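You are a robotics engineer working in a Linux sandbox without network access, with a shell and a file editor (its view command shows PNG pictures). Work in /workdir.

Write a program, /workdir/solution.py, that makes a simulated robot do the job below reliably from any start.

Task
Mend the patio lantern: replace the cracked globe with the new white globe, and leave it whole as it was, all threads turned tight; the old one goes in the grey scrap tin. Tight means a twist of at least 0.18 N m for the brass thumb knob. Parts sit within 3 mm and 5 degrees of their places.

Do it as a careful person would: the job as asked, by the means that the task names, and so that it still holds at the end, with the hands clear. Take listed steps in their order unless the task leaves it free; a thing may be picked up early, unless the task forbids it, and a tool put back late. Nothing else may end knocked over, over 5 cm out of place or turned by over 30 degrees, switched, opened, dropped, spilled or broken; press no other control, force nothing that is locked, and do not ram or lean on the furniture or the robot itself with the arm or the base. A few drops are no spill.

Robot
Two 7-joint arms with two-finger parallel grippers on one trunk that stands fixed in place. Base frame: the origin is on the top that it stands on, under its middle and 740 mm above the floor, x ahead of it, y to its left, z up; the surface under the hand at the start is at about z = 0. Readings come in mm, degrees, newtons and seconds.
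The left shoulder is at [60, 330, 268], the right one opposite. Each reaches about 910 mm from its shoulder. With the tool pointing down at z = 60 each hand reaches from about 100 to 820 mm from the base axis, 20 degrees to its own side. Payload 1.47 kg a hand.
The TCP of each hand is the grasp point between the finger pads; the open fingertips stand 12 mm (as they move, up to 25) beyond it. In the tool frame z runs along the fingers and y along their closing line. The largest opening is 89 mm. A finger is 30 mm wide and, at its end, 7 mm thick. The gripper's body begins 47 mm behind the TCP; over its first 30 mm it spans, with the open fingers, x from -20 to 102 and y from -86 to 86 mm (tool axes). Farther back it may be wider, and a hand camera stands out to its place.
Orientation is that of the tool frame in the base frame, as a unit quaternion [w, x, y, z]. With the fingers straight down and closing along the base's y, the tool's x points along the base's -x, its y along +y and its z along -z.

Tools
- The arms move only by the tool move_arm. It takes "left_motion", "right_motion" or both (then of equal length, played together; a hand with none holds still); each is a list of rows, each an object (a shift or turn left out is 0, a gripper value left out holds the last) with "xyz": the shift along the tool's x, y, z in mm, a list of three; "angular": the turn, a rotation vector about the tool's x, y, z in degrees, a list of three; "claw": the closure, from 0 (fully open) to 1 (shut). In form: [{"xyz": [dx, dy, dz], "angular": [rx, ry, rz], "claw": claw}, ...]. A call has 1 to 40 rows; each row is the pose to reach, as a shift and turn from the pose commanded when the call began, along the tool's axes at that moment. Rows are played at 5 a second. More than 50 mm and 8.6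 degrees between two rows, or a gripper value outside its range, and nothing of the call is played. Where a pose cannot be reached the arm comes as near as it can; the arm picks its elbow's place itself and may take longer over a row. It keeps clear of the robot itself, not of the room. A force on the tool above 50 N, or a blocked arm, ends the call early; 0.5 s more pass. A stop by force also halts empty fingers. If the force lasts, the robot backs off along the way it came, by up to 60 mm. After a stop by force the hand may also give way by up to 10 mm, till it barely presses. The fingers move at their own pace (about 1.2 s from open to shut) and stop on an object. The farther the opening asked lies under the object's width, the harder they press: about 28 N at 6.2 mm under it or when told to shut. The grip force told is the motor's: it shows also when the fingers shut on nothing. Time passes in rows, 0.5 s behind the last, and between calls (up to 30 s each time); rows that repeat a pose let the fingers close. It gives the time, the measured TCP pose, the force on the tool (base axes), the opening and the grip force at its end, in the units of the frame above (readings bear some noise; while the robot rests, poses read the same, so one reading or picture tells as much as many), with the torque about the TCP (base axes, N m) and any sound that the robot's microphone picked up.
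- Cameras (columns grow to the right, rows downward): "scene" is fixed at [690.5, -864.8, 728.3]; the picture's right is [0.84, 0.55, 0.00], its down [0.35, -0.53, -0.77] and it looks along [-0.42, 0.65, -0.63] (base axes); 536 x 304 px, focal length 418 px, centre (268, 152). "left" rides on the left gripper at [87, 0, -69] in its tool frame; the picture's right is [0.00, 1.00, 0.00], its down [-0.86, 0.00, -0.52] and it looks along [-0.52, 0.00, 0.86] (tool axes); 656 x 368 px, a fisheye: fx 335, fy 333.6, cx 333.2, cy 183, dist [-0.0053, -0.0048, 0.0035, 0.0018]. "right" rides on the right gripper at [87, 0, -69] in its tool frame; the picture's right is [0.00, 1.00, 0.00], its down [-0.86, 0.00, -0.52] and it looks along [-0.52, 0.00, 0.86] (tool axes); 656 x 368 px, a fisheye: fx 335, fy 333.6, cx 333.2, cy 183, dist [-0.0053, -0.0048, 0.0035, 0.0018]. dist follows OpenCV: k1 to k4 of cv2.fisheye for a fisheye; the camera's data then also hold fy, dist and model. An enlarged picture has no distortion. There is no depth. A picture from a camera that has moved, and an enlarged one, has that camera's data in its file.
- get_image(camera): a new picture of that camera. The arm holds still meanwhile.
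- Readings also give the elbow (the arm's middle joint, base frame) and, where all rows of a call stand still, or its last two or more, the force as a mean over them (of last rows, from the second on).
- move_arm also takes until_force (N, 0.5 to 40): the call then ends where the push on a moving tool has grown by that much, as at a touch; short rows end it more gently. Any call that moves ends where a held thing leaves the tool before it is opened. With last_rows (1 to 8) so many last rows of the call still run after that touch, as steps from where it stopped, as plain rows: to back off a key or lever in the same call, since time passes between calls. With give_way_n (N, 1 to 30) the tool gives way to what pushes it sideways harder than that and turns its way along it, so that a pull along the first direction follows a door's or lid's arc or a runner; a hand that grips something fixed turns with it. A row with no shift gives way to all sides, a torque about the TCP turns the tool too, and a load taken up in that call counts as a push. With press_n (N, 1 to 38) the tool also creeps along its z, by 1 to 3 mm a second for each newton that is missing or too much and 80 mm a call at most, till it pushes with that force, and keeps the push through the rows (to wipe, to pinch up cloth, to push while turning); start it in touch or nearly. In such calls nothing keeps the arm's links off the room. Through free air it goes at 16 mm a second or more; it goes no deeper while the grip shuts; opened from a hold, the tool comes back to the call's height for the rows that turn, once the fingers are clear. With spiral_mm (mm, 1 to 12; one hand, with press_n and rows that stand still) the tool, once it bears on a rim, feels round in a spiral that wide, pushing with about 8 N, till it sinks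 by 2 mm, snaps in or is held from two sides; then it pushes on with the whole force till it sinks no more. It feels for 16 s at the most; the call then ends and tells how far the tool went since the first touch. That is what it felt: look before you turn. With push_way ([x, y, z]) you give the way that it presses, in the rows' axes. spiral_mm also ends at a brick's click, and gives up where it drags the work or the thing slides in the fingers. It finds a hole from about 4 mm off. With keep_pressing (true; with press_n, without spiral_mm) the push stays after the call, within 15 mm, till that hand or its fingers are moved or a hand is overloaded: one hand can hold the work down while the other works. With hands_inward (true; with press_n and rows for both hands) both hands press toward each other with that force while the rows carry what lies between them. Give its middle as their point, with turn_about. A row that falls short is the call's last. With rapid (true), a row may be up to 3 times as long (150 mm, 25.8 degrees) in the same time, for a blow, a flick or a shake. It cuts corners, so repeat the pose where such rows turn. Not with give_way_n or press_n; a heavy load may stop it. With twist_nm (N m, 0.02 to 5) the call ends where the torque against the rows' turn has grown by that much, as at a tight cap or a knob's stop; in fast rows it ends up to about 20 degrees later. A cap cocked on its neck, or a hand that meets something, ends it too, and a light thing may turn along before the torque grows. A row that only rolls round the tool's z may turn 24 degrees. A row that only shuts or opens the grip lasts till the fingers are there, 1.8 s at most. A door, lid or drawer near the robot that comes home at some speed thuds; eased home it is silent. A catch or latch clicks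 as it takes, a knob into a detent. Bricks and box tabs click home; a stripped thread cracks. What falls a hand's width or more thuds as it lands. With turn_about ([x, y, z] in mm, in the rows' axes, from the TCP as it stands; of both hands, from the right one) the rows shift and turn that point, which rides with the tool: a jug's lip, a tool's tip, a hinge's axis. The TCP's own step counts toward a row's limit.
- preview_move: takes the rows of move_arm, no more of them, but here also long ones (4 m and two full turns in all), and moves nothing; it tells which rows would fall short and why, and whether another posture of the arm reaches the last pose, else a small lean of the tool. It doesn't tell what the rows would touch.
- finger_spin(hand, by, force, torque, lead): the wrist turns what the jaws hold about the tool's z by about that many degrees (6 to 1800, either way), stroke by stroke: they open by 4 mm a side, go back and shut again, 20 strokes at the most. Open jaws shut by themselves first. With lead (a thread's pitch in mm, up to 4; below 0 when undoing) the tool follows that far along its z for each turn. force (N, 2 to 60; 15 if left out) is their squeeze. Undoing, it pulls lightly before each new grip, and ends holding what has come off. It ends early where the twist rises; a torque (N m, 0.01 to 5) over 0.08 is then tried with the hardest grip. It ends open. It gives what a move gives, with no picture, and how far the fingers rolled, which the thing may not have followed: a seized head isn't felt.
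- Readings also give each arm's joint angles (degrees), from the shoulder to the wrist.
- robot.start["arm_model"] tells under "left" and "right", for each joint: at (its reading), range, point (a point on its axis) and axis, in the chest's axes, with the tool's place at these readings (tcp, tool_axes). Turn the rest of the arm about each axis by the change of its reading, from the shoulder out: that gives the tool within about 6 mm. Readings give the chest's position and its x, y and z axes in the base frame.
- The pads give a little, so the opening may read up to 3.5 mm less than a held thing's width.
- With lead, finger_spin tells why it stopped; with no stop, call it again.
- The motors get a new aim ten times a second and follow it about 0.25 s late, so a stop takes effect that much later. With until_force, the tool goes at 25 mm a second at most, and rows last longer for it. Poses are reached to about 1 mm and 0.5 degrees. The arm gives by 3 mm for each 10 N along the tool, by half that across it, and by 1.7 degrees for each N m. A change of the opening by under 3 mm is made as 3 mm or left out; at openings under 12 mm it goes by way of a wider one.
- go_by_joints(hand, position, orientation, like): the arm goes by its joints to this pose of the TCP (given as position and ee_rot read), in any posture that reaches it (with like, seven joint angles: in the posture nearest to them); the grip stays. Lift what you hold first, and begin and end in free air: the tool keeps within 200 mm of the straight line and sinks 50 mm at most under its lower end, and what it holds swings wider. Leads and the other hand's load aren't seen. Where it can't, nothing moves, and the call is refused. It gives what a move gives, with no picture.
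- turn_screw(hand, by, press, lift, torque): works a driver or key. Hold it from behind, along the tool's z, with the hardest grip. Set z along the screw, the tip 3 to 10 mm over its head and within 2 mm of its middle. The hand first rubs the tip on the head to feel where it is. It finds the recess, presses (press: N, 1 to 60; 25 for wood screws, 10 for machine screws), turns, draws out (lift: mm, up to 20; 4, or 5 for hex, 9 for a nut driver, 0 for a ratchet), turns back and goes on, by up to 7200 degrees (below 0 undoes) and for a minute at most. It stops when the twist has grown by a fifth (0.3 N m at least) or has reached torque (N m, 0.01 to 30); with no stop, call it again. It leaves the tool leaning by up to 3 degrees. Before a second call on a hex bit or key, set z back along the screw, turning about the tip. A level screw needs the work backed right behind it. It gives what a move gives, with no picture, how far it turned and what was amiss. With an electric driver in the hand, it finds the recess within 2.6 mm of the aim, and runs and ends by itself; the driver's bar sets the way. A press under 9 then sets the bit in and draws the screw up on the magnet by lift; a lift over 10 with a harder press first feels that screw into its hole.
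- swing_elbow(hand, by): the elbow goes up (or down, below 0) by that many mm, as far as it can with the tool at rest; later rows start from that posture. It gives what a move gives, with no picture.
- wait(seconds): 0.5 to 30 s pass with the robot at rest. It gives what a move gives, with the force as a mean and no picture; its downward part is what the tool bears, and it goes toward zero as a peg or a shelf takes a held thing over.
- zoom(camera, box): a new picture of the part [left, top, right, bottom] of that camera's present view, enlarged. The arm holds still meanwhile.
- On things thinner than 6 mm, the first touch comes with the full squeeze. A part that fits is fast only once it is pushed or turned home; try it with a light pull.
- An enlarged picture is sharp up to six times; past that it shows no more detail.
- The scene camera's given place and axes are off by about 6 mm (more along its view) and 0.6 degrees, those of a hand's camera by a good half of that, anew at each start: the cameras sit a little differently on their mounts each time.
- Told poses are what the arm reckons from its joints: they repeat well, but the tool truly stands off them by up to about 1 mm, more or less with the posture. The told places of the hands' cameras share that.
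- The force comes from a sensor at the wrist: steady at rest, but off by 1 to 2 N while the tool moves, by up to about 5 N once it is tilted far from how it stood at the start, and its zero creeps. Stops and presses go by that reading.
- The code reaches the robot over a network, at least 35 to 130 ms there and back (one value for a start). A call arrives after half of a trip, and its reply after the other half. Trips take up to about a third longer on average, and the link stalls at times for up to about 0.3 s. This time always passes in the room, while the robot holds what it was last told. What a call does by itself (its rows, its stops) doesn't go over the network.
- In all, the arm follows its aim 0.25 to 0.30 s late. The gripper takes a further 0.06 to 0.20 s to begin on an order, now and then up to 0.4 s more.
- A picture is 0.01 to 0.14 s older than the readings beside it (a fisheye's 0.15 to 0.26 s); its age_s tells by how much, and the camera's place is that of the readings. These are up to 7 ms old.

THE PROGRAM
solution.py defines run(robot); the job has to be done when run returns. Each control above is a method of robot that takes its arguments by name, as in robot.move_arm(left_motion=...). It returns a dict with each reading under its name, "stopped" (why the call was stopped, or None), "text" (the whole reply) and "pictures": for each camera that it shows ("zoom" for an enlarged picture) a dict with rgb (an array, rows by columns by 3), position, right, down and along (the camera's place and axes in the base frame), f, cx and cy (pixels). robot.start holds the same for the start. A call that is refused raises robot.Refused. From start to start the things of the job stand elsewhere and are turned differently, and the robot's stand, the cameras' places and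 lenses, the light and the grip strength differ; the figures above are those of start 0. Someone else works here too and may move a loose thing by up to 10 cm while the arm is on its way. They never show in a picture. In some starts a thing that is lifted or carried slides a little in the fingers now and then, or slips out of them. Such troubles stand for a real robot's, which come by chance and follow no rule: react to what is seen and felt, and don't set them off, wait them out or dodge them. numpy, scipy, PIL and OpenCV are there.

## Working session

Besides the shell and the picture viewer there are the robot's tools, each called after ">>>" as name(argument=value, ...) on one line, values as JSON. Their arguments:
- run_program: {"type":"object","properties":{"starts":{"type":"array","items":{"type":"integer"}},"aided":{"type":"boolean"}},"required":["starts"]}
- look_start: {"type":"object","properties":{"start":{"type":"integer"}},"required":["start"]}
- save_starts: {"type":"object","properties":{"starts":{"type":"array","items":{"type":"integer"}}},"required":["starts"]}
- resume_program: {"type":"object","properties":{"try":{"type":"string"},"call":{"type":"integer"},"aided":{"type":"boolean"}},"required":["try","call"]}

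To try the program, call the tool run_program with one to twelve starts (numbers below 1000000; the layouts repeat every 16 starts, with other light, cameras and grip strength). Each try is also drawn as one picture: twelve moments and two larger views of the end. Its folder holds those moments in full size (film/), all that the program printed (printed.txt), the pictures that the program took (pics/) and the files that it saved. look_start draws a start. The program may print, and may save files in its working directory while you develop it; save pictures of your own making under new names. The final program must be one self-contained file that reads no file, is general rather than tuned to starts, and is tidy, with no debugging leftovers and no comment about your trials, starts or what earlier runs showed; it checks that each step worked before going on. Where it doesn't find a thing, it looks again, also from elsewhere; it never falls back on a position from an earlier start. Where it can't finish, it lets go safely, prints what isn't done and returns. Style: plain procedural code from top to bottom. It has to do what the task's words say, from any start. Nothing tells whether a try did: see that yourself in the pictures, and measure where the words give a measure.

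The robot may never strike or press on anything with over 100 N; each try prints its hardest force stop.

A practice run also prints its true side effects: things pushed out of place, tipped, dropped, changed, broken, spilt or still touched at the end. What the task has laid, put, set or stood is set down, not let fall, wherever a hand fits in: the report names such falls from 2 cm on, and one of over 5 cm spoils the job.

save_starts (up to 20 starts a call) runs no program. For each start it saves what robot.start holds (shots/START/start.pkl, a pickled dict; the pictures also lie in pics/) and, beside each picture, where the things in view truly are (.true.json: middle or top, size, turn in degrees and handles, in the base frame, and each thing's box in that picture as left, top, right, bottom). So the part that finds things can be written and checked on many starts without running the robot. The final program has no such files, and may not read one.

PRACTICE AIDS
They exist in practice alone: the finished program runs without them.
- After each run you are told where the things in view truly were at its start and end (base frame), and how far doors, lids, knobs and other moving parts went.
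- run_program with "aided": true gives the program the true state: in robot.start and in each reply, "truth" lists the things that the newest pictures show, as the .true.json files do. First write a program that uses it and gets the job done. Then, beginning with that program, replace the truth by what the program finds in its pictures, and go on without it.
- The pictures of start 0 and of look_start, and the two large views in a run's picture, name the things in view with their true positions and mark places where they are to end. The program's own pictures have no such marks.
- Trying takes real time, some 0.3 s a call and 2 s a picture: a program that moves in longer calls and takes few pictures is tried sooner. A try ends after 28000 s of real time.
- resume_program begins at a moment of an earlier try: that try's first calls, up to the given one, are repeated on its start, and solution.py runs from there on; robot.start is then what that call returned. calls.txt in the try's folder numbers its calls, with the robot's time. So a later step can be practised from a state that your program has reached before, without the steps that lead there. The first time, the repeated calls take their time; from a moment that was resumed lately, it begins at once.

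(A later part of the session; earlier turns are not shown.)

```bash
cd /workdir; wc -l src/*.py; cat src/a_head.py src/b_shapes.py; cat src/l_recover.py src/z_run.py
```

```text
   15 src/a_head.py
   40 src/b_shapes.py
   81 src/c_geom.py
  231 src/d_fit.py
   93 src/e_survey.py
   84 src/f_kin.py
  187 src/g_motion.py
  246 src/h_plan.py
   67 src/i_survey.py
  309 src/j_handle.py
  113 src/k_knob.py
  170 src/l_recover.py
  109 src/m_right.py
  112 src/z_run.py
 1857 total
"""Mend the patio lantern: unscrew the knob, lay hood and guard aside, put the cracked
globe in the scrap tin, stack the white globe, guard and hood again and tighten the knob.

Lengths are in mm, angles in degrees, forces in N, all in the robot's base frame.
"""
from contextlib import suppress
from functools import lru_cache
from types import SimpleNamespace

import cv2
import numpy as np
from scipy.ndimage import minimum_filter
from scipy.spatial import ConvexHull
from scipy.spatial.transform import Rotation

# ---------------------------------------------------------------- the things

# Half sections (radius, height over the part's foot) of the turned parts, as closed outlines.
SECTIONS = {
    "base": [[(0, 0), (46, 0), (48, 2.5), (48, 28.4), (35.8, 43.8), (18.4, 44), (18.4, 47), (15, 51), (8, 51),
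              (8, 120.2), (7.3, 121.2), (4, 121.2), (4, 146.7), (3, 148), (0, 148)]],
    "globe": [[(19.1, 0), (22.3, 0), (22.3, 70), (19.1, 70)]],
    "guard": [[(23.1, 0), (28, 0), (28, 4.2), (23.1, 4.2)],
              [(25, 58.6), (29, 58.6), (29, 75), (18.4, 75), (18.4, 72), (25, 72)]],
    "hood": [[(4.6, 0), (44, 0), (44, 1.5), (16, 7.9), (16, 19.8), (15, 21), (4.6, 21)]],
    "knob": [[(0, 9), (4.3, 9), (4.3, 0), (13.4, 0), (13.5, 12.1), (13.4, 15.7), (7, 18.2), (0, 19)]],
}
SMOOTH = {"knob": [(7, 18.2)]}    # corners of a section that show no edge
CLEAR_EDGE = 0.1                  # change of log brightness per pixel at a clear edge
TIN = (70.0, 55.0, 30.0)          # half length, half width and height
TIN_FLOOR = 4.0
POST_TOP = 148.0
ON_POST = 25.0                    # a part whose foot is this near the post is on the lantern

# For each part: its shape and the height of its foot on the lantern.
PARTS = {"base": ("base", 0.0), "old globe": ("globe", 44.0), "new globe": ("globe", 44.0),
         "guard": ("guard", 44.0), "hood": ("hood", 121.0), "knob": ("knob", 141.6)}
STACK = ("new globe", "guard", "hood")
# For each shape: the width and height of the grip, how far beyond the TCP it lies, and the tool's usable tilts.
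GRIPS = {"globe": (44.0, 60.0, 16.0, (0, 10, 20, 30, 40, 50)), "guard": (58.0, 67.0, 15.0, (0, 10, 20)),
         "hood": (32.0, 16.0, 19.0, (0,)), "knob": (27.0, 12.0, 16.5, (0,))}
BRIM_GRIP = (88.0, 20.0, 6.0)    # the same for a hood that lies upside down
SWING = (-35.0, 55.0)            # a quarter turn of the tool's tilt that keeps camera and wrist off the table
# For each shape: the height of its foot just before it meets its seat or the post.
ENTRY = {"globe": 58.0, "guard": 120.0, "hood": 154.0, "knob": 154.0}
# For each shape: the leans at which it can rest on the table, and those worth trying when it is propped on something.
RESTS = {"globe": (0, 90), "guard": (0, 90, 180), "hood": (0, 180), "knob": (0, 87, 180)}
PROPS = {"globe": (25, 60), "guard": (25, 60), "hood": (15, 35, 60, 150), "knob": (25,)}
# For each shape: heights of its foot and leans at which it can get caught on the lantern.
PERCHES = {"globe": ((47, 4), (47, 8), (47, 12), (51, 0)),
           "guard": ((47, 4), (47, 8), (47, 12), (51, 0), (114, 0), (110, 12), (106, 25), (106, 35), (106, 45)),
           "hood": (*((z, 0) for z in range(125, 150, 4)), (146, 12), (144, 25), (144, 35), (144, 45)),
           "knob": ((145, 0), (148, 0))}
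PITCH = 1.25
THREAD = 6.0    # mm that the knob rises before it comes off

# ---------------------------------------------------------------- finding again what was moved or has fallen

STRAY = 130.0    # how far round a place one search goes


def resting_bodies(shape, place, leans):
    return [resting_body(shape, place, leaning(way, lean)[:, 2]) for lean in leans
            for way in np.linspace(0, 360, int(23.5 * np.sin(np.radians(lean))) + 1, endpoint=False)]


def look_over(job, arm, place, height, wrist=0.0):
    """Bring the camera to see a place from a height, as nearly at that wrist angle as is handy."""
    tilts = np.array([tilt_of(arm.aim_rot)] if arm.holds else np.arange(-40.0, 61.0, 10.0))[:, None]
    rots = tool_down(azimuth_of(arm, place) + WRISTS, tilts)
    tcps = place - rots[..., 2] * (height - place[2]) / -rots[..., 2:, 2]
    cost = pose_cost(job, arm, tcps, rots, 89.0, [arm.holds], load_balls(arm))
    cost += (tilts / 40) ** 2 + ((WRISTS - wrist) / 45) ** 2
    best = np.unravel_index(cost.argmin(), cost.shape)
    travel(job, arm, tcps[best], rots[best], None if arm.holds else 89.0)


def look_round(job, arm, place, height, bodies=None):
    """Views of a place from up to three sides: wide ones, or enlarged ones of some bodies."""
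    views = []
    for wrist in (-80, 0, 80) if wrist_of(arm) < 0 else (80, 0, -80):
        with suppress(NoWay):
            look_over(job, arm, place, height, wrist)
            views.append(look_closely(job, arm, bodies, 25) if bodies else look(job, arm))
    return views


def find_tin(job, views, radius, least, cover=()):
    _, foot, way = job.tin
    tins = [("tin", foot, level(heading(way) + angle)) for angle in (range(-90, 90, 6) if radius > 30 else (-4, 0, 4))]
    score, tin = best_guesses(views, tins, radius, 3.0, cover)[0]
    if score > least:
        job.tin = tin
    return score > least


def find_lantern(job, arm, views, radius):
    names = parts_on_lantern(job)
    before = [job.parts[name] for name in names]
    shift, _ = search(views, before, radius, 3.0)
    job.parts.update(zip(names, shifted(before, shift)))
    look_over(job, arm, job.parts["base"][1] + UP * 100, 260 if arm.holds else 195)
    cover = [held_body(job, arm)] if arm.holds else []
    view = look_closely(job, arm, [job.parts[name] for name in names], 16)
    if measure(job, view, names, 16, cover) or measure(job, view, ["base"], 16, cover):
        return True
    job.parts.update(zip(names, before))
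    return False


def fit_loose_part(views, shape, spot, others):
    """How a part rests or leans near a spot, and the share of its outline that shows there."""
    fits = []
    for lean in (*RESTS[shape], *PROPS[shape]):
        _, body = best_guesses(views, resting_bodies(shape, spot, [lean]), 16, 2.0, others)[0]
        place = np.append(middle_of(body)[:2], spot[2])
        ways = heading(body[2]) + (np.arange(-9, 10, 3) if lean % 180 else np.zeros(1))
        turned = [resting_body(shape, place, leaning(way, lean)[:, 2]) for way in ways]
        _, body = best_guesses(views, turned, 5, 1.0, others)[0]
        if lean in RESTS[shape]:
            (resting,), (share,), _ = fit_bodies(views, [body], [(3.0, 0.2, 5.0 if lean % 180 else 0.05)], others)
            fits.append((share + 0.08, resting))
        (propped,), (share,), _ = fit_bodies(views, [body], [(5.0, 5.0, 10.0)], others, reaches=WIDE_REACHES)
        fits.append((share, propped))
    return max(fits, key=lambda fit: fit[0])


def find_part(job, arm, name, views, place):
    """Search round a place for a loose part in any resting pose, and confirm it from close by."""
    (shape, _, last_axis), last = job.parts[name], middle_of(job.parts[name]) * [1, 1, 0]
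    others = bystanders(job, [name])

    def vacant(shifts):
        gap = thing_gap(job, place + shifts + UP * 10, [name, "tin"])
        return (gap > min(bulk(shape)[0], bulk(shape)[1] / 2) - 5) & (beyond(job.room, place + shifts) < 0)

    tried = []
    for _, body in best_guesses(views, resting_bodies(shape, place, RESTS[shape]), STRAY, 3.0, others, vacant):
        spot = middle_of(body) * [1, 1, 0]
        if len(tried) == 3 or any(np.linalg.norm(spot - other) < 25 for other in tried):
            continue
        tried.append(spot)
        job.parts[name] = body
        close = look_round(job, arm, spot + UP * 20, 195, [body])
        share, job.parts[name] = fit_loose_part(close, shape, spot + UP * floor_at(job, spot), others)
        if share > 0.57 and thing_gap(job, middle_of(job.parts[name]), [name, "tin"]) > 0:
            # A globe's ends look alike: its top is where it was last, or the way that it has toppled.
            top = last_axis + UP + (spot - last) / 40
            if shape == "globe" and job.parts[name][2] @ top < 0:
                job.parts[name] = reversed_body(job.parts[name])
            return True
    job.parts[name] = resting_body(shape, last, UP)
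    return False


def in_tin(job, point):
    _, foot, way = job.tin
    return (abs((point - foot) @ np.column_stack([way, np.cross(UP, way)])) < TIN[:2]).all()


def floor_at(job, point):
    return TIN_FLOOR if in_tin(job, point) else 0.0


def is_seated(job, name):
    return name in parts_on_lantern(job) and abs(job.parts[name][1][2] - PARTS[name][1]) < 0.1


def fit_perched_part(views, shape, base, others):
    """How a part is caught on the lantern, and the share of its outline that shows there."""
    bodies = [(shape, base + UP * z, leaning(way, lean)[:, 2]) for z, lean in PERCHES[shape]
              for way in np.linspace(0, 360, min(3 * lean + 1, 24), endpoint=False)]
    fits = [fit_bodies(views, [body], [(4.0, 4.0, 6.0)], others, reaches=WIDE_REACHES)
            for _, body in best_guesses(views, bodies, 18, 2.0, others)[:4]]
    return max(((share, body) for (body,), (share,), _ in fits), key=lambda fit: fit[0])


def find_on_lantern(job, arm, name):
    """Look for a part on its seat, or else caught on the post, and note it there. Tells whether it shows."""
    shape, seat = PARTS[name]
    below, others = [other for other in parts_on_lantern(job) if other != name], bystanders(job, [name])
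    base = job.parts["base"][1]
    span = [(shape, base + UP * max(seat, POST_TOP - 30), UP), *(job.parts[other] for other in below)]
    views = [look_closely(job, arm, span, 8)]
    score, body = best_guesses(views, [(shape, base + UP * seat, UP)], 3, 1.0, others)[0]
    if score > 0.8:
        (body,), _, _ = fit_bodies(views, [body], [(1.0, 2.0, 2.0)], others)
    else:
        views += look_round(job, arm, base + UP * 120, 260, span)
        share, body = fit_perched_part(views, shape, base, others)
        if share < 0.42 or apart(body[1], base) > ON_POST:
            return False
    _, foot, axis = body
    straight = lean_of(axis) < 4
    height = seat if straight and abs(foot[2] - seat) < 3.3 else max(foot[2], seat + 1)
    job.parts[name] = shape, np.append(foot[:2], height), UP if straight else axis
    if name == "knob":
        job.risen = height - seat
    if straight and not measure(job, views[0], [*below, name], 4):
        raise Mishap("the lantern is not where it was", "base")
    return True


def find_again(job, name):
    """Find the tin or the lantern, from farther up if need be, or a part, farther and farther from where it was."""
    last = (job.tin[1] if name == "tin" else middle_of(job.parts[name])) * [1, 1, 0]
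    if name in ("tin", "base"):
        for height, radius in ((260, STRAY), (380, 300)):
            views = look_round(job, job.active, last, height)
            if find_tin(job, views, radius, 0.55) if name == "tin" else find_lantern(job, job.active, views, radius):
                return
    else:
        if np.linalg.norm(last - job.parts["base"][1]) < 30:
            look_over(job, job.active, job.parts["base"][1] + UP * 100, 230)
            if find_on_lantern(job, job.active, name):
                return
        if name == "knob":
            job.risen = None
        for place in [last, *(last + 170 * n * level(angle) for n in (1, 2, 3) for angle in np.arange(0, 360, 60 / n))]:
            arm = min(job.arms, key=lambda arm: abs(reach_to(arm, place) - 450) + 250 * (arm is not job.worker))
            if place is last or beyond(job.room, place) < 0 and 100 < reach_to(arm, place) < 900 and place[0] > 0:
                take_turn(job, arm)
                if find_part(job, arm, name, look_round(job, arm, place, 260), place):
                    return
    raise Failure("could not find the %s again" % name)

# ---------------------------------------------------------------- the job


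def fetch(job, name, goal):
    """Pick up a part so that it can be stood at a goal, by way of a free spot if one hold does not serve both places.

    Gives the arm and its rotation at the goal. Only the worker acts at the lantern.
    """
    if job.active.holds:
        return job.active, best_grip(job, [job.active], name, goal)[2][0]
    foot = job.parts[name][1]
    givers, takers = ([job.worker] if place[2] > 30 else job.arms for place in (foot, goal))
    cost, arm, (first, second) = best_grip(job, [job.worker], name, foot, goal)
    if cost > FAIR and name.endswith("globe"):
        relays = [(best_grip(job, givers, name, foot, spot), best_grip(job, takers, name, spot, goal), spot)
                  for spot in free_spots(job, name, foot, goal)]
        give, take, spot = min(relays, key=lambda relay: relay[0][0] + relay[1][0])
        if give[0] + take[0] < cost - 2:
            take_turn(job, give[1])
            pick(job, give[1], name, give[2][0])
            set_down(job, give[1], spot, give[2][1])
            _, arm, (first, second) = take
    take_turn(job, arm)
    pick(job, arm, name, first)
    return arm, second


def lay_aside(job, name):
    """Take a part off the lantern and stand it on a free spot."""
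    arm, base = job.worker, job.parts["base"][1]
    if name == "knob" and job.risen is not None:
        unscrew(job, arm)
    elif name in parts_on_lantern(job):
        foot = job.parts[name][1]
        spots = free_spots(job, name, base)[:10]
        costs = [best_grip(job, [arm], name, foot, spot)[0] + apart(spot, base) / 100 for spot in spots]
        fetch(job, name, spots[np.argmin(costs)])
    if arm.holds:
        put_down(job, arm)


def discard_globe(job):
    """Stand the cracked globe in the tin."""
    if job.active.holds or not in_tin(job, middle_of(job.parts["old globe"])):
        arm, rot = fetch(job, "old globe", job.tin[1] + UP * TIN_FLOOR)
        travel(job, arm, *carrying_pose(arm, job.tin[1] + UP * 46, rot))
        if not find_tin(job, [look(job, arm)], 20, 0.7, [held_body(job, arm)]):
            raise Mishap("the tin is not where it was", "tin")
        set_down(job, arm, job.tin[1] + UP * TIN_FLOOR, rot)


def put_on(job, last):
    """Seat a part on the lantern, and first any below it that had to come off again."""
    for name in STACK[:STACK.index(last) + 1]:
        if not is_seated(job, name):
            arm, rot = fetch(job, name, job.parts["base"][1] + UP * PARTS[name][1])
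            stack(job, arm, rot)
            release(job, arm)
            if not find_on_lantern(job, arm, name) or not is_seated(job, name):
                raise Mishap("the %s is not on its seat" % name, name)


def put_on_knob(job):
    arm = job.worker
    if job.risen is None:
        put_on(job, "hood")
        fetch(job, "knob", job.parts["base"][1] + UP * POST_TOP)
        stack(job, arm, tool_down(azimuth_of(arm, job.parts["base"][1]) + free_swing(job, arm)[1]))
        job.risen = THREAD
    screw_on(job, arm)
    if not find_on_lantern(job, arm, "knob") or not is_seated(job, "knob"):
        unscrew(job, arm)
        raise Mishap("the knob jammed before it was down", "knob")


def withdraw(job, arm):
    """Stand down whatever is in the hand and move clear of the things."""
    with suppress(Mishap, Failure):
        back_off(job, arm)
        if arm.holds:
            put_down(job, arm)
    with suppress(Mishap):
        if arm.holds:
            move(job, arm, arm.aim * [1, 1, 0], mm=4, until_force=3)
            release(job, arm)
        rest(job, arm)


def run(robot):
    job = SimpleNamespace(robot=robot, now=dict(robot.start), active=None, risen=0.0,
                          arms=[make_arm(hand, robot.start) for hand in ("left", "right")])
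    steps = [("locate the lantern", calibrate),
             ("unscrew the knob", lay_aside, "knob"),
             ("take off the hood", lay_aside, "hood"),
             ("take off the guard", lay_aside, "guard"),
             ("put the cracked globe in the tin", discard_globe),
             ("put on the new globe", put_on, "new globe"),
             ("put on the guard", put_on, "guard"),
             ("put on the hood", put_on, "hood"),
             ("tighten the knob", put_on_knob)]
    try:
        survey(job)
        job.active = job.worker = choose_worker(job)
        while steps:
            attempt(job, *steps[0][1:])
            steps.pop(0)
        print("done: the lantern is whole with its new globe, and the cracked one is in the tin")
    except Exception as trouble:    # whatever it is, the hand still has to let go safely
        print("stopped: %s. Not done: %s" % (trouble, "; ".join(step[0] for step in steps)))
    if job.active:
        withdraw(job, job.active)
```

```bash
cd /workdir; cat src/e_survey.py; cat dev/k5.py; cat dev/ed.py; cat dev/nl.sh
```

```text
# ---------------------------------------------------------------- finding things in wide views
# Space is free wherever any view sees wood through it; a thing is a known shape that fills the rest.

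CELL = 6.0
GRID = np.stack(np.meshgrid(np.arange(-400, 1200, CELL), np.arange(-900, 900, CELL), indexing="ij"), -1)
HEIGHTS = (0, 20, 45, 65, 125, 180, 240)


def colour_layers(view):
    """Pictures, from 0 to 1, of what is wood, green, brighter than wood, and not black."""
    light = view.tone.mean(-1)
    warmth = (view.tone[..., 0] - view.tone[..., 1]) / np.interp(light, [4.5, 5.25], [0.36, 0.2])
    _, patches, facts, _ = cv2.connectedComponentsWithStats((warmth > 0.55).astype(np.uint8))
    wood = (patches > 0) & (facts[patches, cv2.CC_STAT_AREA] > 800)
    bright = (light - np.median(light[wood] if wood.any() else light)) / 0.4
    wood = cv2.blur(cv2.erode(wood.astype(np.float32), np.ones((3, 3))), (3, 3))
    layers = np.clip(np.dstack([wood, -warmth / 0.4, bright, (light - 3.2) / 0.3]), 0.0, 1.0).astype(np.float32)
    return layers * layers[..., 3:]


def carve(views):
    """For each height, maps of what is free, solid, green and bright."""
    layers = [colour_layers(view) for view in views]
    maps = {name: {} for name in ("free", "solid", "green", "bright")}
    for z in HEIGHTS:
        points = np.dstack([GRID, np.full(GRID.shape[:2], z)])
        pixels = [project(view, points) for view in views]
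        seen = np.array([sample(layer, p) * in_picture(view, p, 6)[..., None]
                         for view, layer, p in zip(views, layers, pixels)])
        count = seen[..., 3].sum(0)
        maps["free"][z] = seen[..., 0].max(0)
        maps["solid"][z] = (1.0 - maps["free"][z]) * np.minimum(count / 2, 1.0)
        maps["green"][z], maps["bright"][z] = (seen[..., k].sum(0) / np.maximum(count, 2.0) for k in (1, 2))
    return maps


def ring(radius, *heights):
    return [(*(radius * level(angle)[:2]), z) for z in heights for angle in np.arange(0.0, 360.0, 30.0)]


def border(x, y, *heights):
    """Points along the sides of a rectangle."""
    along = np.linspace(-1, 1, 7)
    sides = [(f * x, s * y) for f in along for s in (-1, 1)] + [(s * x, f * y) for f in along[1:-1] for s in (-1, 1)]
    return [(*point, z) for z in heights for point in sides]


def on_board(xs, ahead, *heights):
    """Points on the leaflet's leaning board, or that far in front of it."""
    return [(x, -96 + z * 0.577 - ahead, z) for z in heights for x in xs]


# For each thing: the turns to try, the least score, and cues (map, points, power).
TEMPLATES = {
    "lantern": ([0], 0.2, [
        ("green", ring(30, 125) + ring(32, 20), 1),
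        ("solid", ring(32, 20, 125), 2),
        ("free", ring(64, 20, 125), 2)]),
    "new globe": ([0], 0.1, [
        ("solid", ring(12, 20, 45, 65), 2),
        ("free", ring(40, 20, 45, 65) + ring(52, 0) + ring(8, 125), 5),
        ("bright", ring(18, 65), 0.5)]),
    "tin": (range(0, 180, 5), 0.4, [
        ("solid", border(62, 47, 20) + border(30, 20, 0), 4),
        ("free", border(82, 67, 20) + border(30, 20, 125), 2)]),
    "leaflet": (range(0, 360, 3), 0.15, [
        ("solid", on_board(range(-200, 201, 50), -6, 0, 65, 125, 180, 240) + border(195, 80, 0), 4),
        ("free", border(224, 110, 0) + on_board((-226, 226), 0, 20, 65, 125, 180, 240)
         + on_board(range(-200, 201, 50), 16, 0, 20, 240) + on_board((-226, 226), -120, 0), 2),
        ("green", on_board((105, 165), 0, 45, 65), 0.3)]),
}


def match(maps, name, allowed):
    """The best place and turn of a thing among the allowed cells, or None."""
    yaws, least, cues = TEMPLATES[name]
    pad = 48
    padded = {kind: {z: np.pad(layer, pad) for z, layer in maps[kind].items()} for kind, _, _ in cues}
    rows, cols = allowed.shape
    best, found = least, None
    for yaw in yaws:
        score = allowed.astype(np.float32)
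        for kind, points, power in cues:
            cells = np.round((np.array(points) @ turn([0, 0, yaw]).T)[:, :2] / CELL).astype(int) + pad
            total = sum(padded[kind][point[2]][i:i + rows, j:j + cols] for point, (i, j) in zip(points, cells))
            score *= (total / len(points)) ** power
        if score.max() > best:
            best = score.max()
            peak = GRID[np.unravel_index(score.argmax(), score.shape)]
            weight = np.maximum(score - 0.8 * best, 0) * (apart(GRID, peak) < 20)
            found = np.append((GRID * weight[..., None]).sum((0, 1)) / weight.sum(), 0.0), float(yaw), float(best)
    return found
# the perch fit on logged views: the first close view and the three wide ones after it
exec(open('dev/common.py').read())
import re
TN={'base':'lantern base','new globe':'new white globe','old globe':'cracked globe','guard':'wire guard','hood':'lantern hood','knob':'brass thumb knob'}
for d in sys.argv[1:]:
    L=open(d+'/log.txt').read().split('\n'); l=[x for x in L if ' calibrate ' in x and 'RAISED' not in x]
    m=[np.array(x.split(),float) for x in re.findall(r'\[([^]]*)\]',l[0])]; mount=np.r_[m[0],np.radians(m[1])]
    want={int(x.split()[0][1:]):re.search('find_on_lantern (.*) False',x).group(1) for x in L if re.search('find_on_lantern (.*) False',x)}
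    F=sorted(glob.glob(d+'/v*.pkl'))[:70]
    for i,f in enumerate(F):
        z=pickle.load(open(f,'rb'))
        if z['call'] not in want: continue
        name=want[z['call']]; V=[load_view(g,mount) for g in F[i:i+4]]; v=V[0]; base=np.r_[v.truth['lantern base']['centre'][:2],0.]; sh,seat=PARTS[name]
        order=['base','globe','guard','hood','knob']; others=[(s,base+UP*z,UP) for s,z in zip(order,(0,44,44,121))][:order.index(sh)]
        t=time.time(); share,b=fit_perched_part(V,sh,base,others); T=V[-1].truth[TN[name]]
        print(d[5:],name,'share %.2f'%share,'foot',b[1]-base,'lean %.1f/%s'%(lean_of(b[2]),T['tilt']),'err',middle_of(b)-T['centre'],'%.0fs'%(time.time()-t))
def sub(f,a,b):
    f='/workdir/'+f; s=open(f).read(); assert a in s,(f,a); open(f,'w').write(s.replace(a,b))
def cut(f,a,b,new):
    f='/workdir/'+f; s=open(f).read(); i=s.index(a); j=s.index(b,i) if b else len(s); open(f,'w').write(s[:i]+new+s[j:])
for d in "$@"; do echo "== $d"; grep 'RAISED\|!!\|stopped:\|CRASH\|find_part\|letting\|route\|SPOILT\|perch\|find_on_lantern\|loose_grip\|guesses\|^done\|tighten' $d/log.txt | grep -v 'the push on\|row 1.\]$' | sed -E 's/the commanded pose is now the measured one//; s/ F\[.*//; s/ t[0-9]+ / /; s/([0-9])\.[0-9]([] ])/\1\2/g; s/np.float64//g; s/ knob\[.*//; s/^done.*/done/' | grep -v 'held thing left' | cut -c1-${W:-130}; done
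```

```bash
cd /workdir; cat src/j_handle.py src/k_knob.py
```

```text
# ---------------------------------------------------------------- locating parts from close by

SEEN = 0.62    # the least score of an outline that is really there


def sound_rows(job, arm, poses, opening):
    """How many of the poses the arm can follow before its own choice of posture gets it into trouble."""
    joints = [reading(job, arm, "joint angles")[None]]
    for tcp, rot in poses:
        joints.append(follow(arm, joints[-1], tcp[None], rot[None], 4)[0])
    joints = np.vstack(joints[1:])
    drift, natural = drift_of(arm, joints)
    cost, least = (posture_cost(job, arm, j, opening, [arm.holds], load_balls(arm)) for j in (joints, natural))
    return int(np.append((drift > 140) | (drift > 25) & (cost > least + 1), True).argmax())


def travel(job, arm, tcp, rot, opening=None):
    """Go to a pose through free air, and keep the elbow up."""
    width = opening or float(reading(job, arm, "opening"))
    poses = route(job, arm, tcp, rot, width) + [(tcp, rot)]
    while poses:
        count = sound_rows(job, arm, poses, width)
        if count < min(3, len(poses)):
            straighten(job, arm)
            count = max(sound_rows(job, arm, poses, width), 3)
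        play(job, arm, poses[:count], opening)
        check_held(job, arm)
        if np.linalg.norm(reading(job, arm, "position") - poses[:count][-1][0]) > 15:
            raise Mishap("the arm was stopped on its way")
        poses = poses[count:]
    if drift_of(arm, reading(job, arm, "joint angles")[None])[0][0] > 70:
        straighten(job, arm)
        check_held(job, arm)


def rest(job, arm):
    pose = lookout_pose(arm, *LOOKOUTS[-1])
    if np.linalg.norm(arm.aim - pose[0]) > 30:
        travel(job, arm, *pose)


def take_turn(job, arm):
    """Make room for an arm."""
    if job.active is not arm:
        rest(job, job.active)
    job.active = arm


def held_body(job, arm):
    shape, foot, axis = arm.grip
    tcp, rot = pose_of(job, arm)
    return shape, tcp + rot @ foot, rot @ axis


def check_held(job, arm):
    if arm.holds and reading(job, arm, "opening") < arm.width - 5:
        name, job.parts[arm.holds], arm.holds = arm.holds, held_body(job, arm), None
        raise Mishap("the %s slipped out" % name, name)


def group_of(job, name):
    """The parts that stand together with this one, from the bottom up."""
    together = parts_on_lantern(job)
    return together if name in together else [name]


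def bystanders(job, names):
    """The bodies of all other parts that are not in a hand."""
    return [body for name, body in job.parts.items() if name not in [*names, *(arm.holds for arm in job.arms)]]


def top_of(job, name):
    """The height of all that stands with a part."""
    return max(foot[2] + max(axis[2], 0) * bulk(shape)[1] + np.hypot(*axis[:2]) * bulk(shape)[0]
               for shape, foot, axis in (job.parts[other] for other in group_of(job, name)))


def height_over(job, name, rot, opening):
    """The height of the TCP at which the fingertips clear all that stands with a part."""
    return top_of(job, name) + 12 + tip_drop(rot, opening)


def measure(job, view, names, radius, cover=()):
    """Note where parts that stand together are, within a radius of their noted place. Tells whether they show."""
    bodies = [job.parts[name] for name in names]
    others = [*cover, *bystanders(job, names)]
    shift, score = search([view], bodies, radius, 1.5, others)
    if score < SEEN:
        return False
    bodies, _, _ = fit_bodies([view], shifted(bodies, shift), [(2.0, 0.1, 0.05)] * len(bodies), others)
    for name, (shape, foot, _) in zip(names, bodies):
        job.parts[name] = shape, np.append(foot[:2], job.parts[name][1][2]), job.parts[name][2]
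    return True


def measure_grip(job, arm, view, others=()):
    """Note how the held part sits in the fingers. Unless it has clearly slid, its height tells how far off it is."""
    check_held(job, arm)
    body = held_body(job, arm)
    (best,), (share,), _ = fit_bodies([view], [body], [(1.0, 0.2, 0.3)], others)
    (slid,), (slid_share,), _ = fit_bodies([view], [body], [(4.0, 4.0, 4.0)], others, reaches=WIDE_REACHES)
    if slid_share > share + 0.1:
        ray, moved = slid[1] - view.at, slid[1] - body[1]
        aside = moved - ray * moved[2] / ray[2]
        best = slid if np.linalg.norm(aside) > 2.5 else shifted([body], aside)[0]
    arm.grip = body[0], (best[1] - view.tcp) @ view.rot, best[2] @ view.rot


def grip_pose(name, foot, rot):
    _, height, depth, _ = GRIPS[PARTS[name][0]]
    return foot + UP * height - depth * rot[:, 2]


def locate(job, arm, name, radius):
    """Take a close look at a part and all that stands with it."""
    names = group_of(job, name)
    if not measure(job, look_closely(job, arm, [job.parts[other] for other in names], radius), names, radius):
        raise Mishap("the %s is not where it was" % names[0], names[0], name)


def hover_over(job, arm, name, rot, opening):
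    """Bring the open hand over a part, its fingertips above all that stands there, and locate the part."""
    for _ in range(3):
        foot = job.parts[name][1]
        travel(job, arm, np.append(grip_pose(name, foot, rot)[:2], height_over(job, name, rot, opening)), rot, opening)
        locate(job, arm, name, 16)
        if np.linalg.norm(job.parts[name][1] - foot) < 8:
            return


def fit_mount(views, bodies):
    """From upright views of the whole lantern at several yaws: its bodies, and the change of the camera's mounting."""
    sights = [([search([view], shifted(bodies, UP * rise), 26, 2.0) for view in views], rise)
              for rise in range(-15, 16, 3)]
    found, rise = max(sights, key=lambda sight: sum(score for _, score in sight[0]))
    if min(score for _, score in found) < SEEN:
        raise Mishap("the lantern is not where it was", "base")
    # The lantern seems shifted by its own offset, and against that of the camera, which turns with the hand.
    terms = np.vstack([np.hstack([np.eye(2), -view.rot[:2, :2]]) for view in views])
    seems = np.concatenate([shift[:2] for shift, _ in found])
    x, y, *offset = np.linalg.solve(terms.T @ terms + np.diag([0, 0, 0.02, 0.02]), terms.T @ seems)
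    rough = np.array([*offset, rise, 0, 0, 0])
    for view in views:
        remount(view, rough)
    bodies, share, fine = fit_bodies(views, shifted(bodies, [x, y, 0]), [(5, 0.1, 0.05)] * len(bodies), (), (3, 0.3))
    if share[-2:].min() < 0.5:
        raise Mishap("the lantern's outline does not fit its pictures")
    return bodies, rough + fine


def calibrate(job):
    """Find the lantern exactly, and with it how the worker's camera truly sits."""
    arm, names, foot = job.worker, parts_on_lantern(job), job.parts["base"][1]
    bodies = [(PARTS[name][0], foot + UP * PARTS[name][1], UP) for name in names]
    low, high, _ = free_swing(job, arm)
    wrists = np.linspace(max(low, -110), min(high, 110), 3)
    over = foot + UP * 192 - level(azimuth_of(arm, foot)) * max(reach_to(arm, foot) - 675, 0)
    travel(job, arm, over + UP * 4, tool_down(azimuth_of(arm, foot) + wrists[0]), 89.0)
    views = []
    for wrist in wrists:
        roll(job, arm, wrist_of(arm) - wrist)
        settle(job, arm, over, tool_down(azimuth_of(arm, foot) + wrist), tries=1)
        views.append(look_closely(job, arm, bodies, 20))
    bodies, change = fit_mount(views, bodies)
    arm.mount = arm.mount + change
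    for name, (shape, found, _) in zip(names, bodies):
        job.parts[name] = shape, np.append(found[:2], PARTS[name][1]), UP


# ---------------------------------------------------------------- picking up and putting down


def grasp(job, arm, name, width=None):
    """Shut the fingers on a part and note how it sits."""
    set_fingers(job, arm, 0)
    shape, foot, axis = job.parts[name]
    arm.width = width or GRIPS[shape][0]
    if abs(reading(job, arm, "opening") - arm.width) > 4:
        raise Mishap("the fingers missed the " + name, name)
    tcp, rot = pose_of(job, arm)
    arm.holds, arm.grip = name, (shape, (foot - tcp) @ rot * [1, 0, 1], unit(axis @ rot * [1, 0, 1]))


def release(job, arm):
    """Let go of what the hand holds and rise clear of it."""
    name, opening = arm.holds, min(arm.width + 24, 89)
    job.parts[name], arm.holds = held_body(job, arm), None
    set_fingers(job, arm, opening)
    move(job, arm, np.append(arm.aim[:2], height_over(job, name, arm.aim_rot, opening)), stay=1)


def lift(job, arm):
    """Raise the held part clear of the table or the post; one that sticks is let back."""
    name, start, height = arm.holds, arm.aim, held_body(job, arm)[1][2]
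    clear = move(job, arm, start + UP * (POST_TOP + 10 - height if height > 30 else 25), mm=5, until_force=6)
    check_held(job, arm)
    if not clear:
        lower(job, arm, height)
        release(job, arm)
        raise Mishap("the %s did not come free" % name, name)


def pick(job, arm, name, rot):
    opening = min(GRIPS[PARTS[name][0]][0] + 26, 89)
    hover_over(job, arm, name, rot, opening)
    tcp = grip_pose(name, job.parts[name][1], rot)
    if not move(job, arm, tcp + UP * 12, rot, mm=5, until_force=5):
        raise Mishap("the fingers met something over the " + name, name)
    settle(job, arm, tcp, rot, tries=2)
    grasp(job, arm, name)
    lift(job, arm)


def carrying_pose(arm, foot, rot):
    """The pose, near rot, that has the held part upright with its foot there."""
    _, grip_foot, grip_axis = arm.grip
    rot = turn(np.degrees(np.cross(rot @ grip_axis, UP))) @ rot
    return foot - rot @ grip_foot, rot


def lower(job, arm, height):
    """Lower the held part till it touches, at most a little under a height. Gives the height of its foot."""
    down = arm.aim + UP * (height - held_body(job, arm)[1][2])
    if arm.aim[2] - down[2] < 12 or move(job, arm, down + UP * 6, mm=3, until_force=3):
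        move(job, arm, down - UP * 4, mm=1.2, until_force=3)
    check_held(job, arm)
    return held_body(job, arm)[1][2]


def placing_pose(arm, spot, rot):
    """The pose near rot in which the held part, upright if it nearly is, or a fingertip touches down at a spot."""
    shape, grip_foot, grip_axis = arm.grip
    if lean_of(rot @ grip_axis) < 30:
        rot = carrying_pose(arm, spot, rot)[1]
    tcp = resting_body(shape, spot, rot @ grip_axis)[1] - rot @ grip_foot
    return np.append(tcp[:2], max(tcp[2], spot[2] + tip_drop(rot, arm.width))), rot


def set_down(job, arm, spot, rot):
    """Set the held part down on the table or in the tin. Tells whether it stands upright."""
    name = arm.holds
    tcp, rot = placing_pose(arm, spot, rot)
    if np.linalg.norm(tcp + UP * 35 - arm.aim) > 25:
        travel(job, arm, tcp + UP * 35, rot)
    measure_grip(job, arm, look_closely(job, arm, [held_body(job, arm)], 10))
    tcp, rot = placing_pose(arm, spot, rot)
    settle(job, arm, tcp + UP * 25, rot, tries=1)
    height = (tcp + rot @ arm.grip[1])[2]
    if lower(job, arm, height) > height + 6:
        raise Mishap("the %s met something on its way down" % name)
    release(job, arm)
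    shape, foot, axis = job.parts[name]
    if lean_of(axis) < 30:
        job.parts[name] = shape, np.append(foot[:2], spot[2]), UP
        locate(job, arm, name, 8)
    return lean_of(axis) < 30


def resting_tilt(shape, slant):
    """The tool's tilt that stands a part held at this slant or else lays it down. The hood tips onto its foot."""
    stands = abs(slant - np.mean(SWING)) < 55
    return np.where(stands, slant, slant - np.sign(slant) * (70 if shape == "hood" else 90)), stands


def put_down(job, arm):
    """Set the held part on the handiest free spot, with room to take it up again. Tells whether it stands upright."""
    tilt, stands = resting_tilt(arm.grip[0], slant_of(arm))
    tilts = [tilt] if stands or arm.holds == "hood" else [tilt, SWING[int(slant_of(arm) < 0)]]
    spots = np.array(free_spots(job, arm.holds, arm.aim, job.parts["base"][1]))
    yaws = azimuth_of(arm, spots)[:, None] + WRISTS
    rots = tool_down(yaws, np.array(tilts)[:, None, None, None])
    ahead, _, height = placing_pose(arm, np.zeros(3), tool_down(0.0, tilt))[0]
    tcps = spots[:, None] + level(yaws) * ahead + UP * (height + np.array([0, 50])[:, None, None, None])
    tcps = np.broadcast_to(tcps, (len(tilts), *tcps.shape))
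    cost = pose_cost(job, arm, tcps, rots, min(arm.width + 30, 89), [arm.holds]).sum((0, 1))
    cost += (WRISTS / 150) ** 2 + abs(WRISTS - wrist_of(arm)) / 150 + apart(spots, arm.aim)[:, None] / 120
    spot, wrist = np.unravel_index(cost.argmin(), cost.shape)
    return set_down(job, arm, spots[spot], rots[0, 0, spot, wrist])


def line_up(job, arm, rot, height, radius):
    """Look at the held part and the lantern together, and bring the part over its seat at that height."""
    names = group_of(job, "base")
    view = look_closely(job, arm, [held_body(job, arm), *(job.parts[name] for name in names)], 6)
    measure_grip(job, arm, view, [job.parts[name] for name in names])
    if not measure(job, view, names, radius, [held_body(job, arm)]):
        raise Mishap("the lantern is not where it was", "base")
    if arm.holds == "knob" and np.linalg.norm(arm.grip[1] - [0, 0, sum(GRIPS["knob"][1:3])]) > 2.5:
        raise Mishap("the knob has slid in the fingers", "knob")
    seat = job.parts["new globe" if arm.holds == "guard" else "base"][1]
    settle(job, arm, *carrying_pose(arm, np.append(seat[:2], height), rot))


def stack(job, arm, rot):
    """Lower the held part onto its seat on the lantern, without letting go."""
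    name, (shape, seat) = arm.holds, PARTS[arm.holds]
    seat = POST_TOP - 0.4 if name == "knob" else seat
    travel(job, arm, *carrying_pose(arm, job.parts["base"][1] + UP * (POST_TOP + 12), rot))
    line_up(job, arm, rot, ENTRY[shape], 16)
    for tried in range(5):
        if tried or ENTRY[shape] < POST_TOP:
            line_up(job, arm, rot, ENTRY[shape], 6)
        if tried > 1:
            settle(job, arm, arm.aim + 1.3 * level(120.0 * tried))
        if lower(job, arm, seat) < seat + 2.5:
            return
        move(job, arm, arm.aim + UP * (ENTRY[shape] + 4 - held_body(job, arm)[1][2]), mm=6)
    raise Mishap("the %s does not go onto its seat" % name, name)

# ---------------------------------------------------------------- the thread
# The hand bears down while it turns the knob, so that friction keeps the lantern from turning along.
# job.risen is how many mm the knob stands over its seat, or None while it is off the post.

TIGHT = 0.18


def twist(job, arm):
    """The torque that resists screwing in."""
    return float(reading(job, arm, "wrist_torque")[2] - arm.zero_twist)


def bear(job, arm, force):
    """Press down with a force and yield to any push from the side."""
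    for _ in range(6):
        excess = felt(job, arm) - UP * force
        if abs(excess[2]) < 1.5 + 0.1 * force and np.linalg.norm(excess[:2]) < 1.5 + 0.1 * force:
            return
        move(job, arm, arm.aim + GIVE * np.clip(excess, -12, 12), stay=1)


def screw(job, arm, degrees, step, torque=None):
    """Turn the held knob, inward if positive. Tells whether the torque ended the turn."""
    before = wrist_of(arm)
    roll(job, arm, degrees, step, **({"twist_nm": torque} if torque else {}))
    job.risen = float(np.clip(job.risen - PITCH * (before - wrist_of(arm)) / 360, 0.0, THREAD))
    return "torque" in (job.now["stopped"] or "")


def take_knob(job, arm, wrist, deeper=0.0):
    """Take a new, well centred hold of the knob on the post, with the hand at that wrist angle."""
    if arm.holds:
        arm.holds = None
        set_fingers(job, arm, 50)
    foot = np.append(job.parts["base"][1][:2], PARTS["knob"][1] + job.risen)
    job.parts["knob"] = "knob", foot, UP
    over = grip_pose("knob", foot, tool_down(0.0)) + UP * 14
    if apart(over, arm.aim) > 8 or abs(tilt_of(arm.aim_rot)) > 4:
        hover_over(job, arm, "knob", tool_down(azimuth_of(arm, foot) + wrist), 50.0)
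    else:
        move(job, arm, over, tool_down(yaw_of(arm.aim_rot)), opening=50)
        roll(job, arm, wrist_of(arm) - wrist)
        locate(job, arm, "knob", 8)
    rot = tool_down(azimuth_of(arm, foot) + wrist)
    settle(job, arm, grip_pose("knob", job.parts["knob"][1], rot) - UP * deeper, rot)
    grasp(job, arm, "knob")


def is_attached(job, arm):
    """Pull lightly at the held knob. One that is free is left a little above the post."""
    eased = arm.aim + GIVE * felt(job, arm)
    move(job, arm, eased + UP * 2.2, mm=2, stay=2)
    if felt(job, arm)[2] > -2.5 and move(job, arm, eased + UP * 9, mm=1.5, until_force=3) and felt(job, arm)[2] > -2.5:
        job.risen = None
        return False
    move(job, arm, eased, mm=3)
    return True


def wrench(job, arm, wrist, degrees):
    """Turn the knob with the fingertips pressed on the hood, which leaves the grip all its friction for turning."""
    take_knob(job, arm, wrist, deeper=1.5)
    bear(job, arm, 30)
    for _ in range(round(abs(degrees) / 24)):
        screw(job, arm, np.sign(degrees) * 24, 2.0)
        bear(job, arm, 30)
    bear(job, arm, 0)


def unscrew(job, arm):
    """Undo the knob and end with it in the hand."""
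    low, high, _ = free_swing(job, arm)
    stuck = job.risen < 0.5
    for _ in range(int(4000 / (high - low))):
        if stuck:
            wrench(job, arm, low, -48)
        take_knob(job, arm, low)
        bear(job, arm, 6)
        stuck = screw(job, arm, low - high, 15.0, 0.14) and job.risen < 1.5
        if not is_attached(job, arm):
            return
    raise Failure("the knob does not come off")


def tighten(job, arm, wrist, torque):
    """Turn the knob with the fingertips clear of the hood. Tells whether it resisted with that torque."""
    take_knob(job, arm, wrist, deeper=-1.5)
    bear(job, arm, 12)
    tight = screw(job, arm, 36, 1.5, float(np.clip(torque - twist(job, arm), 0.1, 0.35)))
    bear(job, arm, 0)
    return tight


def screw_on(job, arm):
    """Run the knob down the post and tighten it."""
    low, high, _ = free_swing(job, arm)
    torques = [TIGHT + 0.05, TIGHT + 0.04, TIGHT + 0.02, TIGHT + 0.01]
    for _ in range(int(4000 / (high - low))):
        if not arm.holds or wrist_of(arm) < high - 20:
            take_knob(job, arm, high)
        bear(job, arm, 9)
        snug = screw(job, arm, wrist_of(arm) - low, 12.0, 0.1)
        if not is_attached(job, arm):
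            raise Mishap("the knob did not catch the thread")
        if snug and job.risen < 2:
            tight = tighten(job, arm, high, torques.pop(0))
            wrench(job, arm, high, 24)
            if tight:
                return release(job, arm)
            if not torques:
                break
    raise Failure("the knob does not get tight")
```

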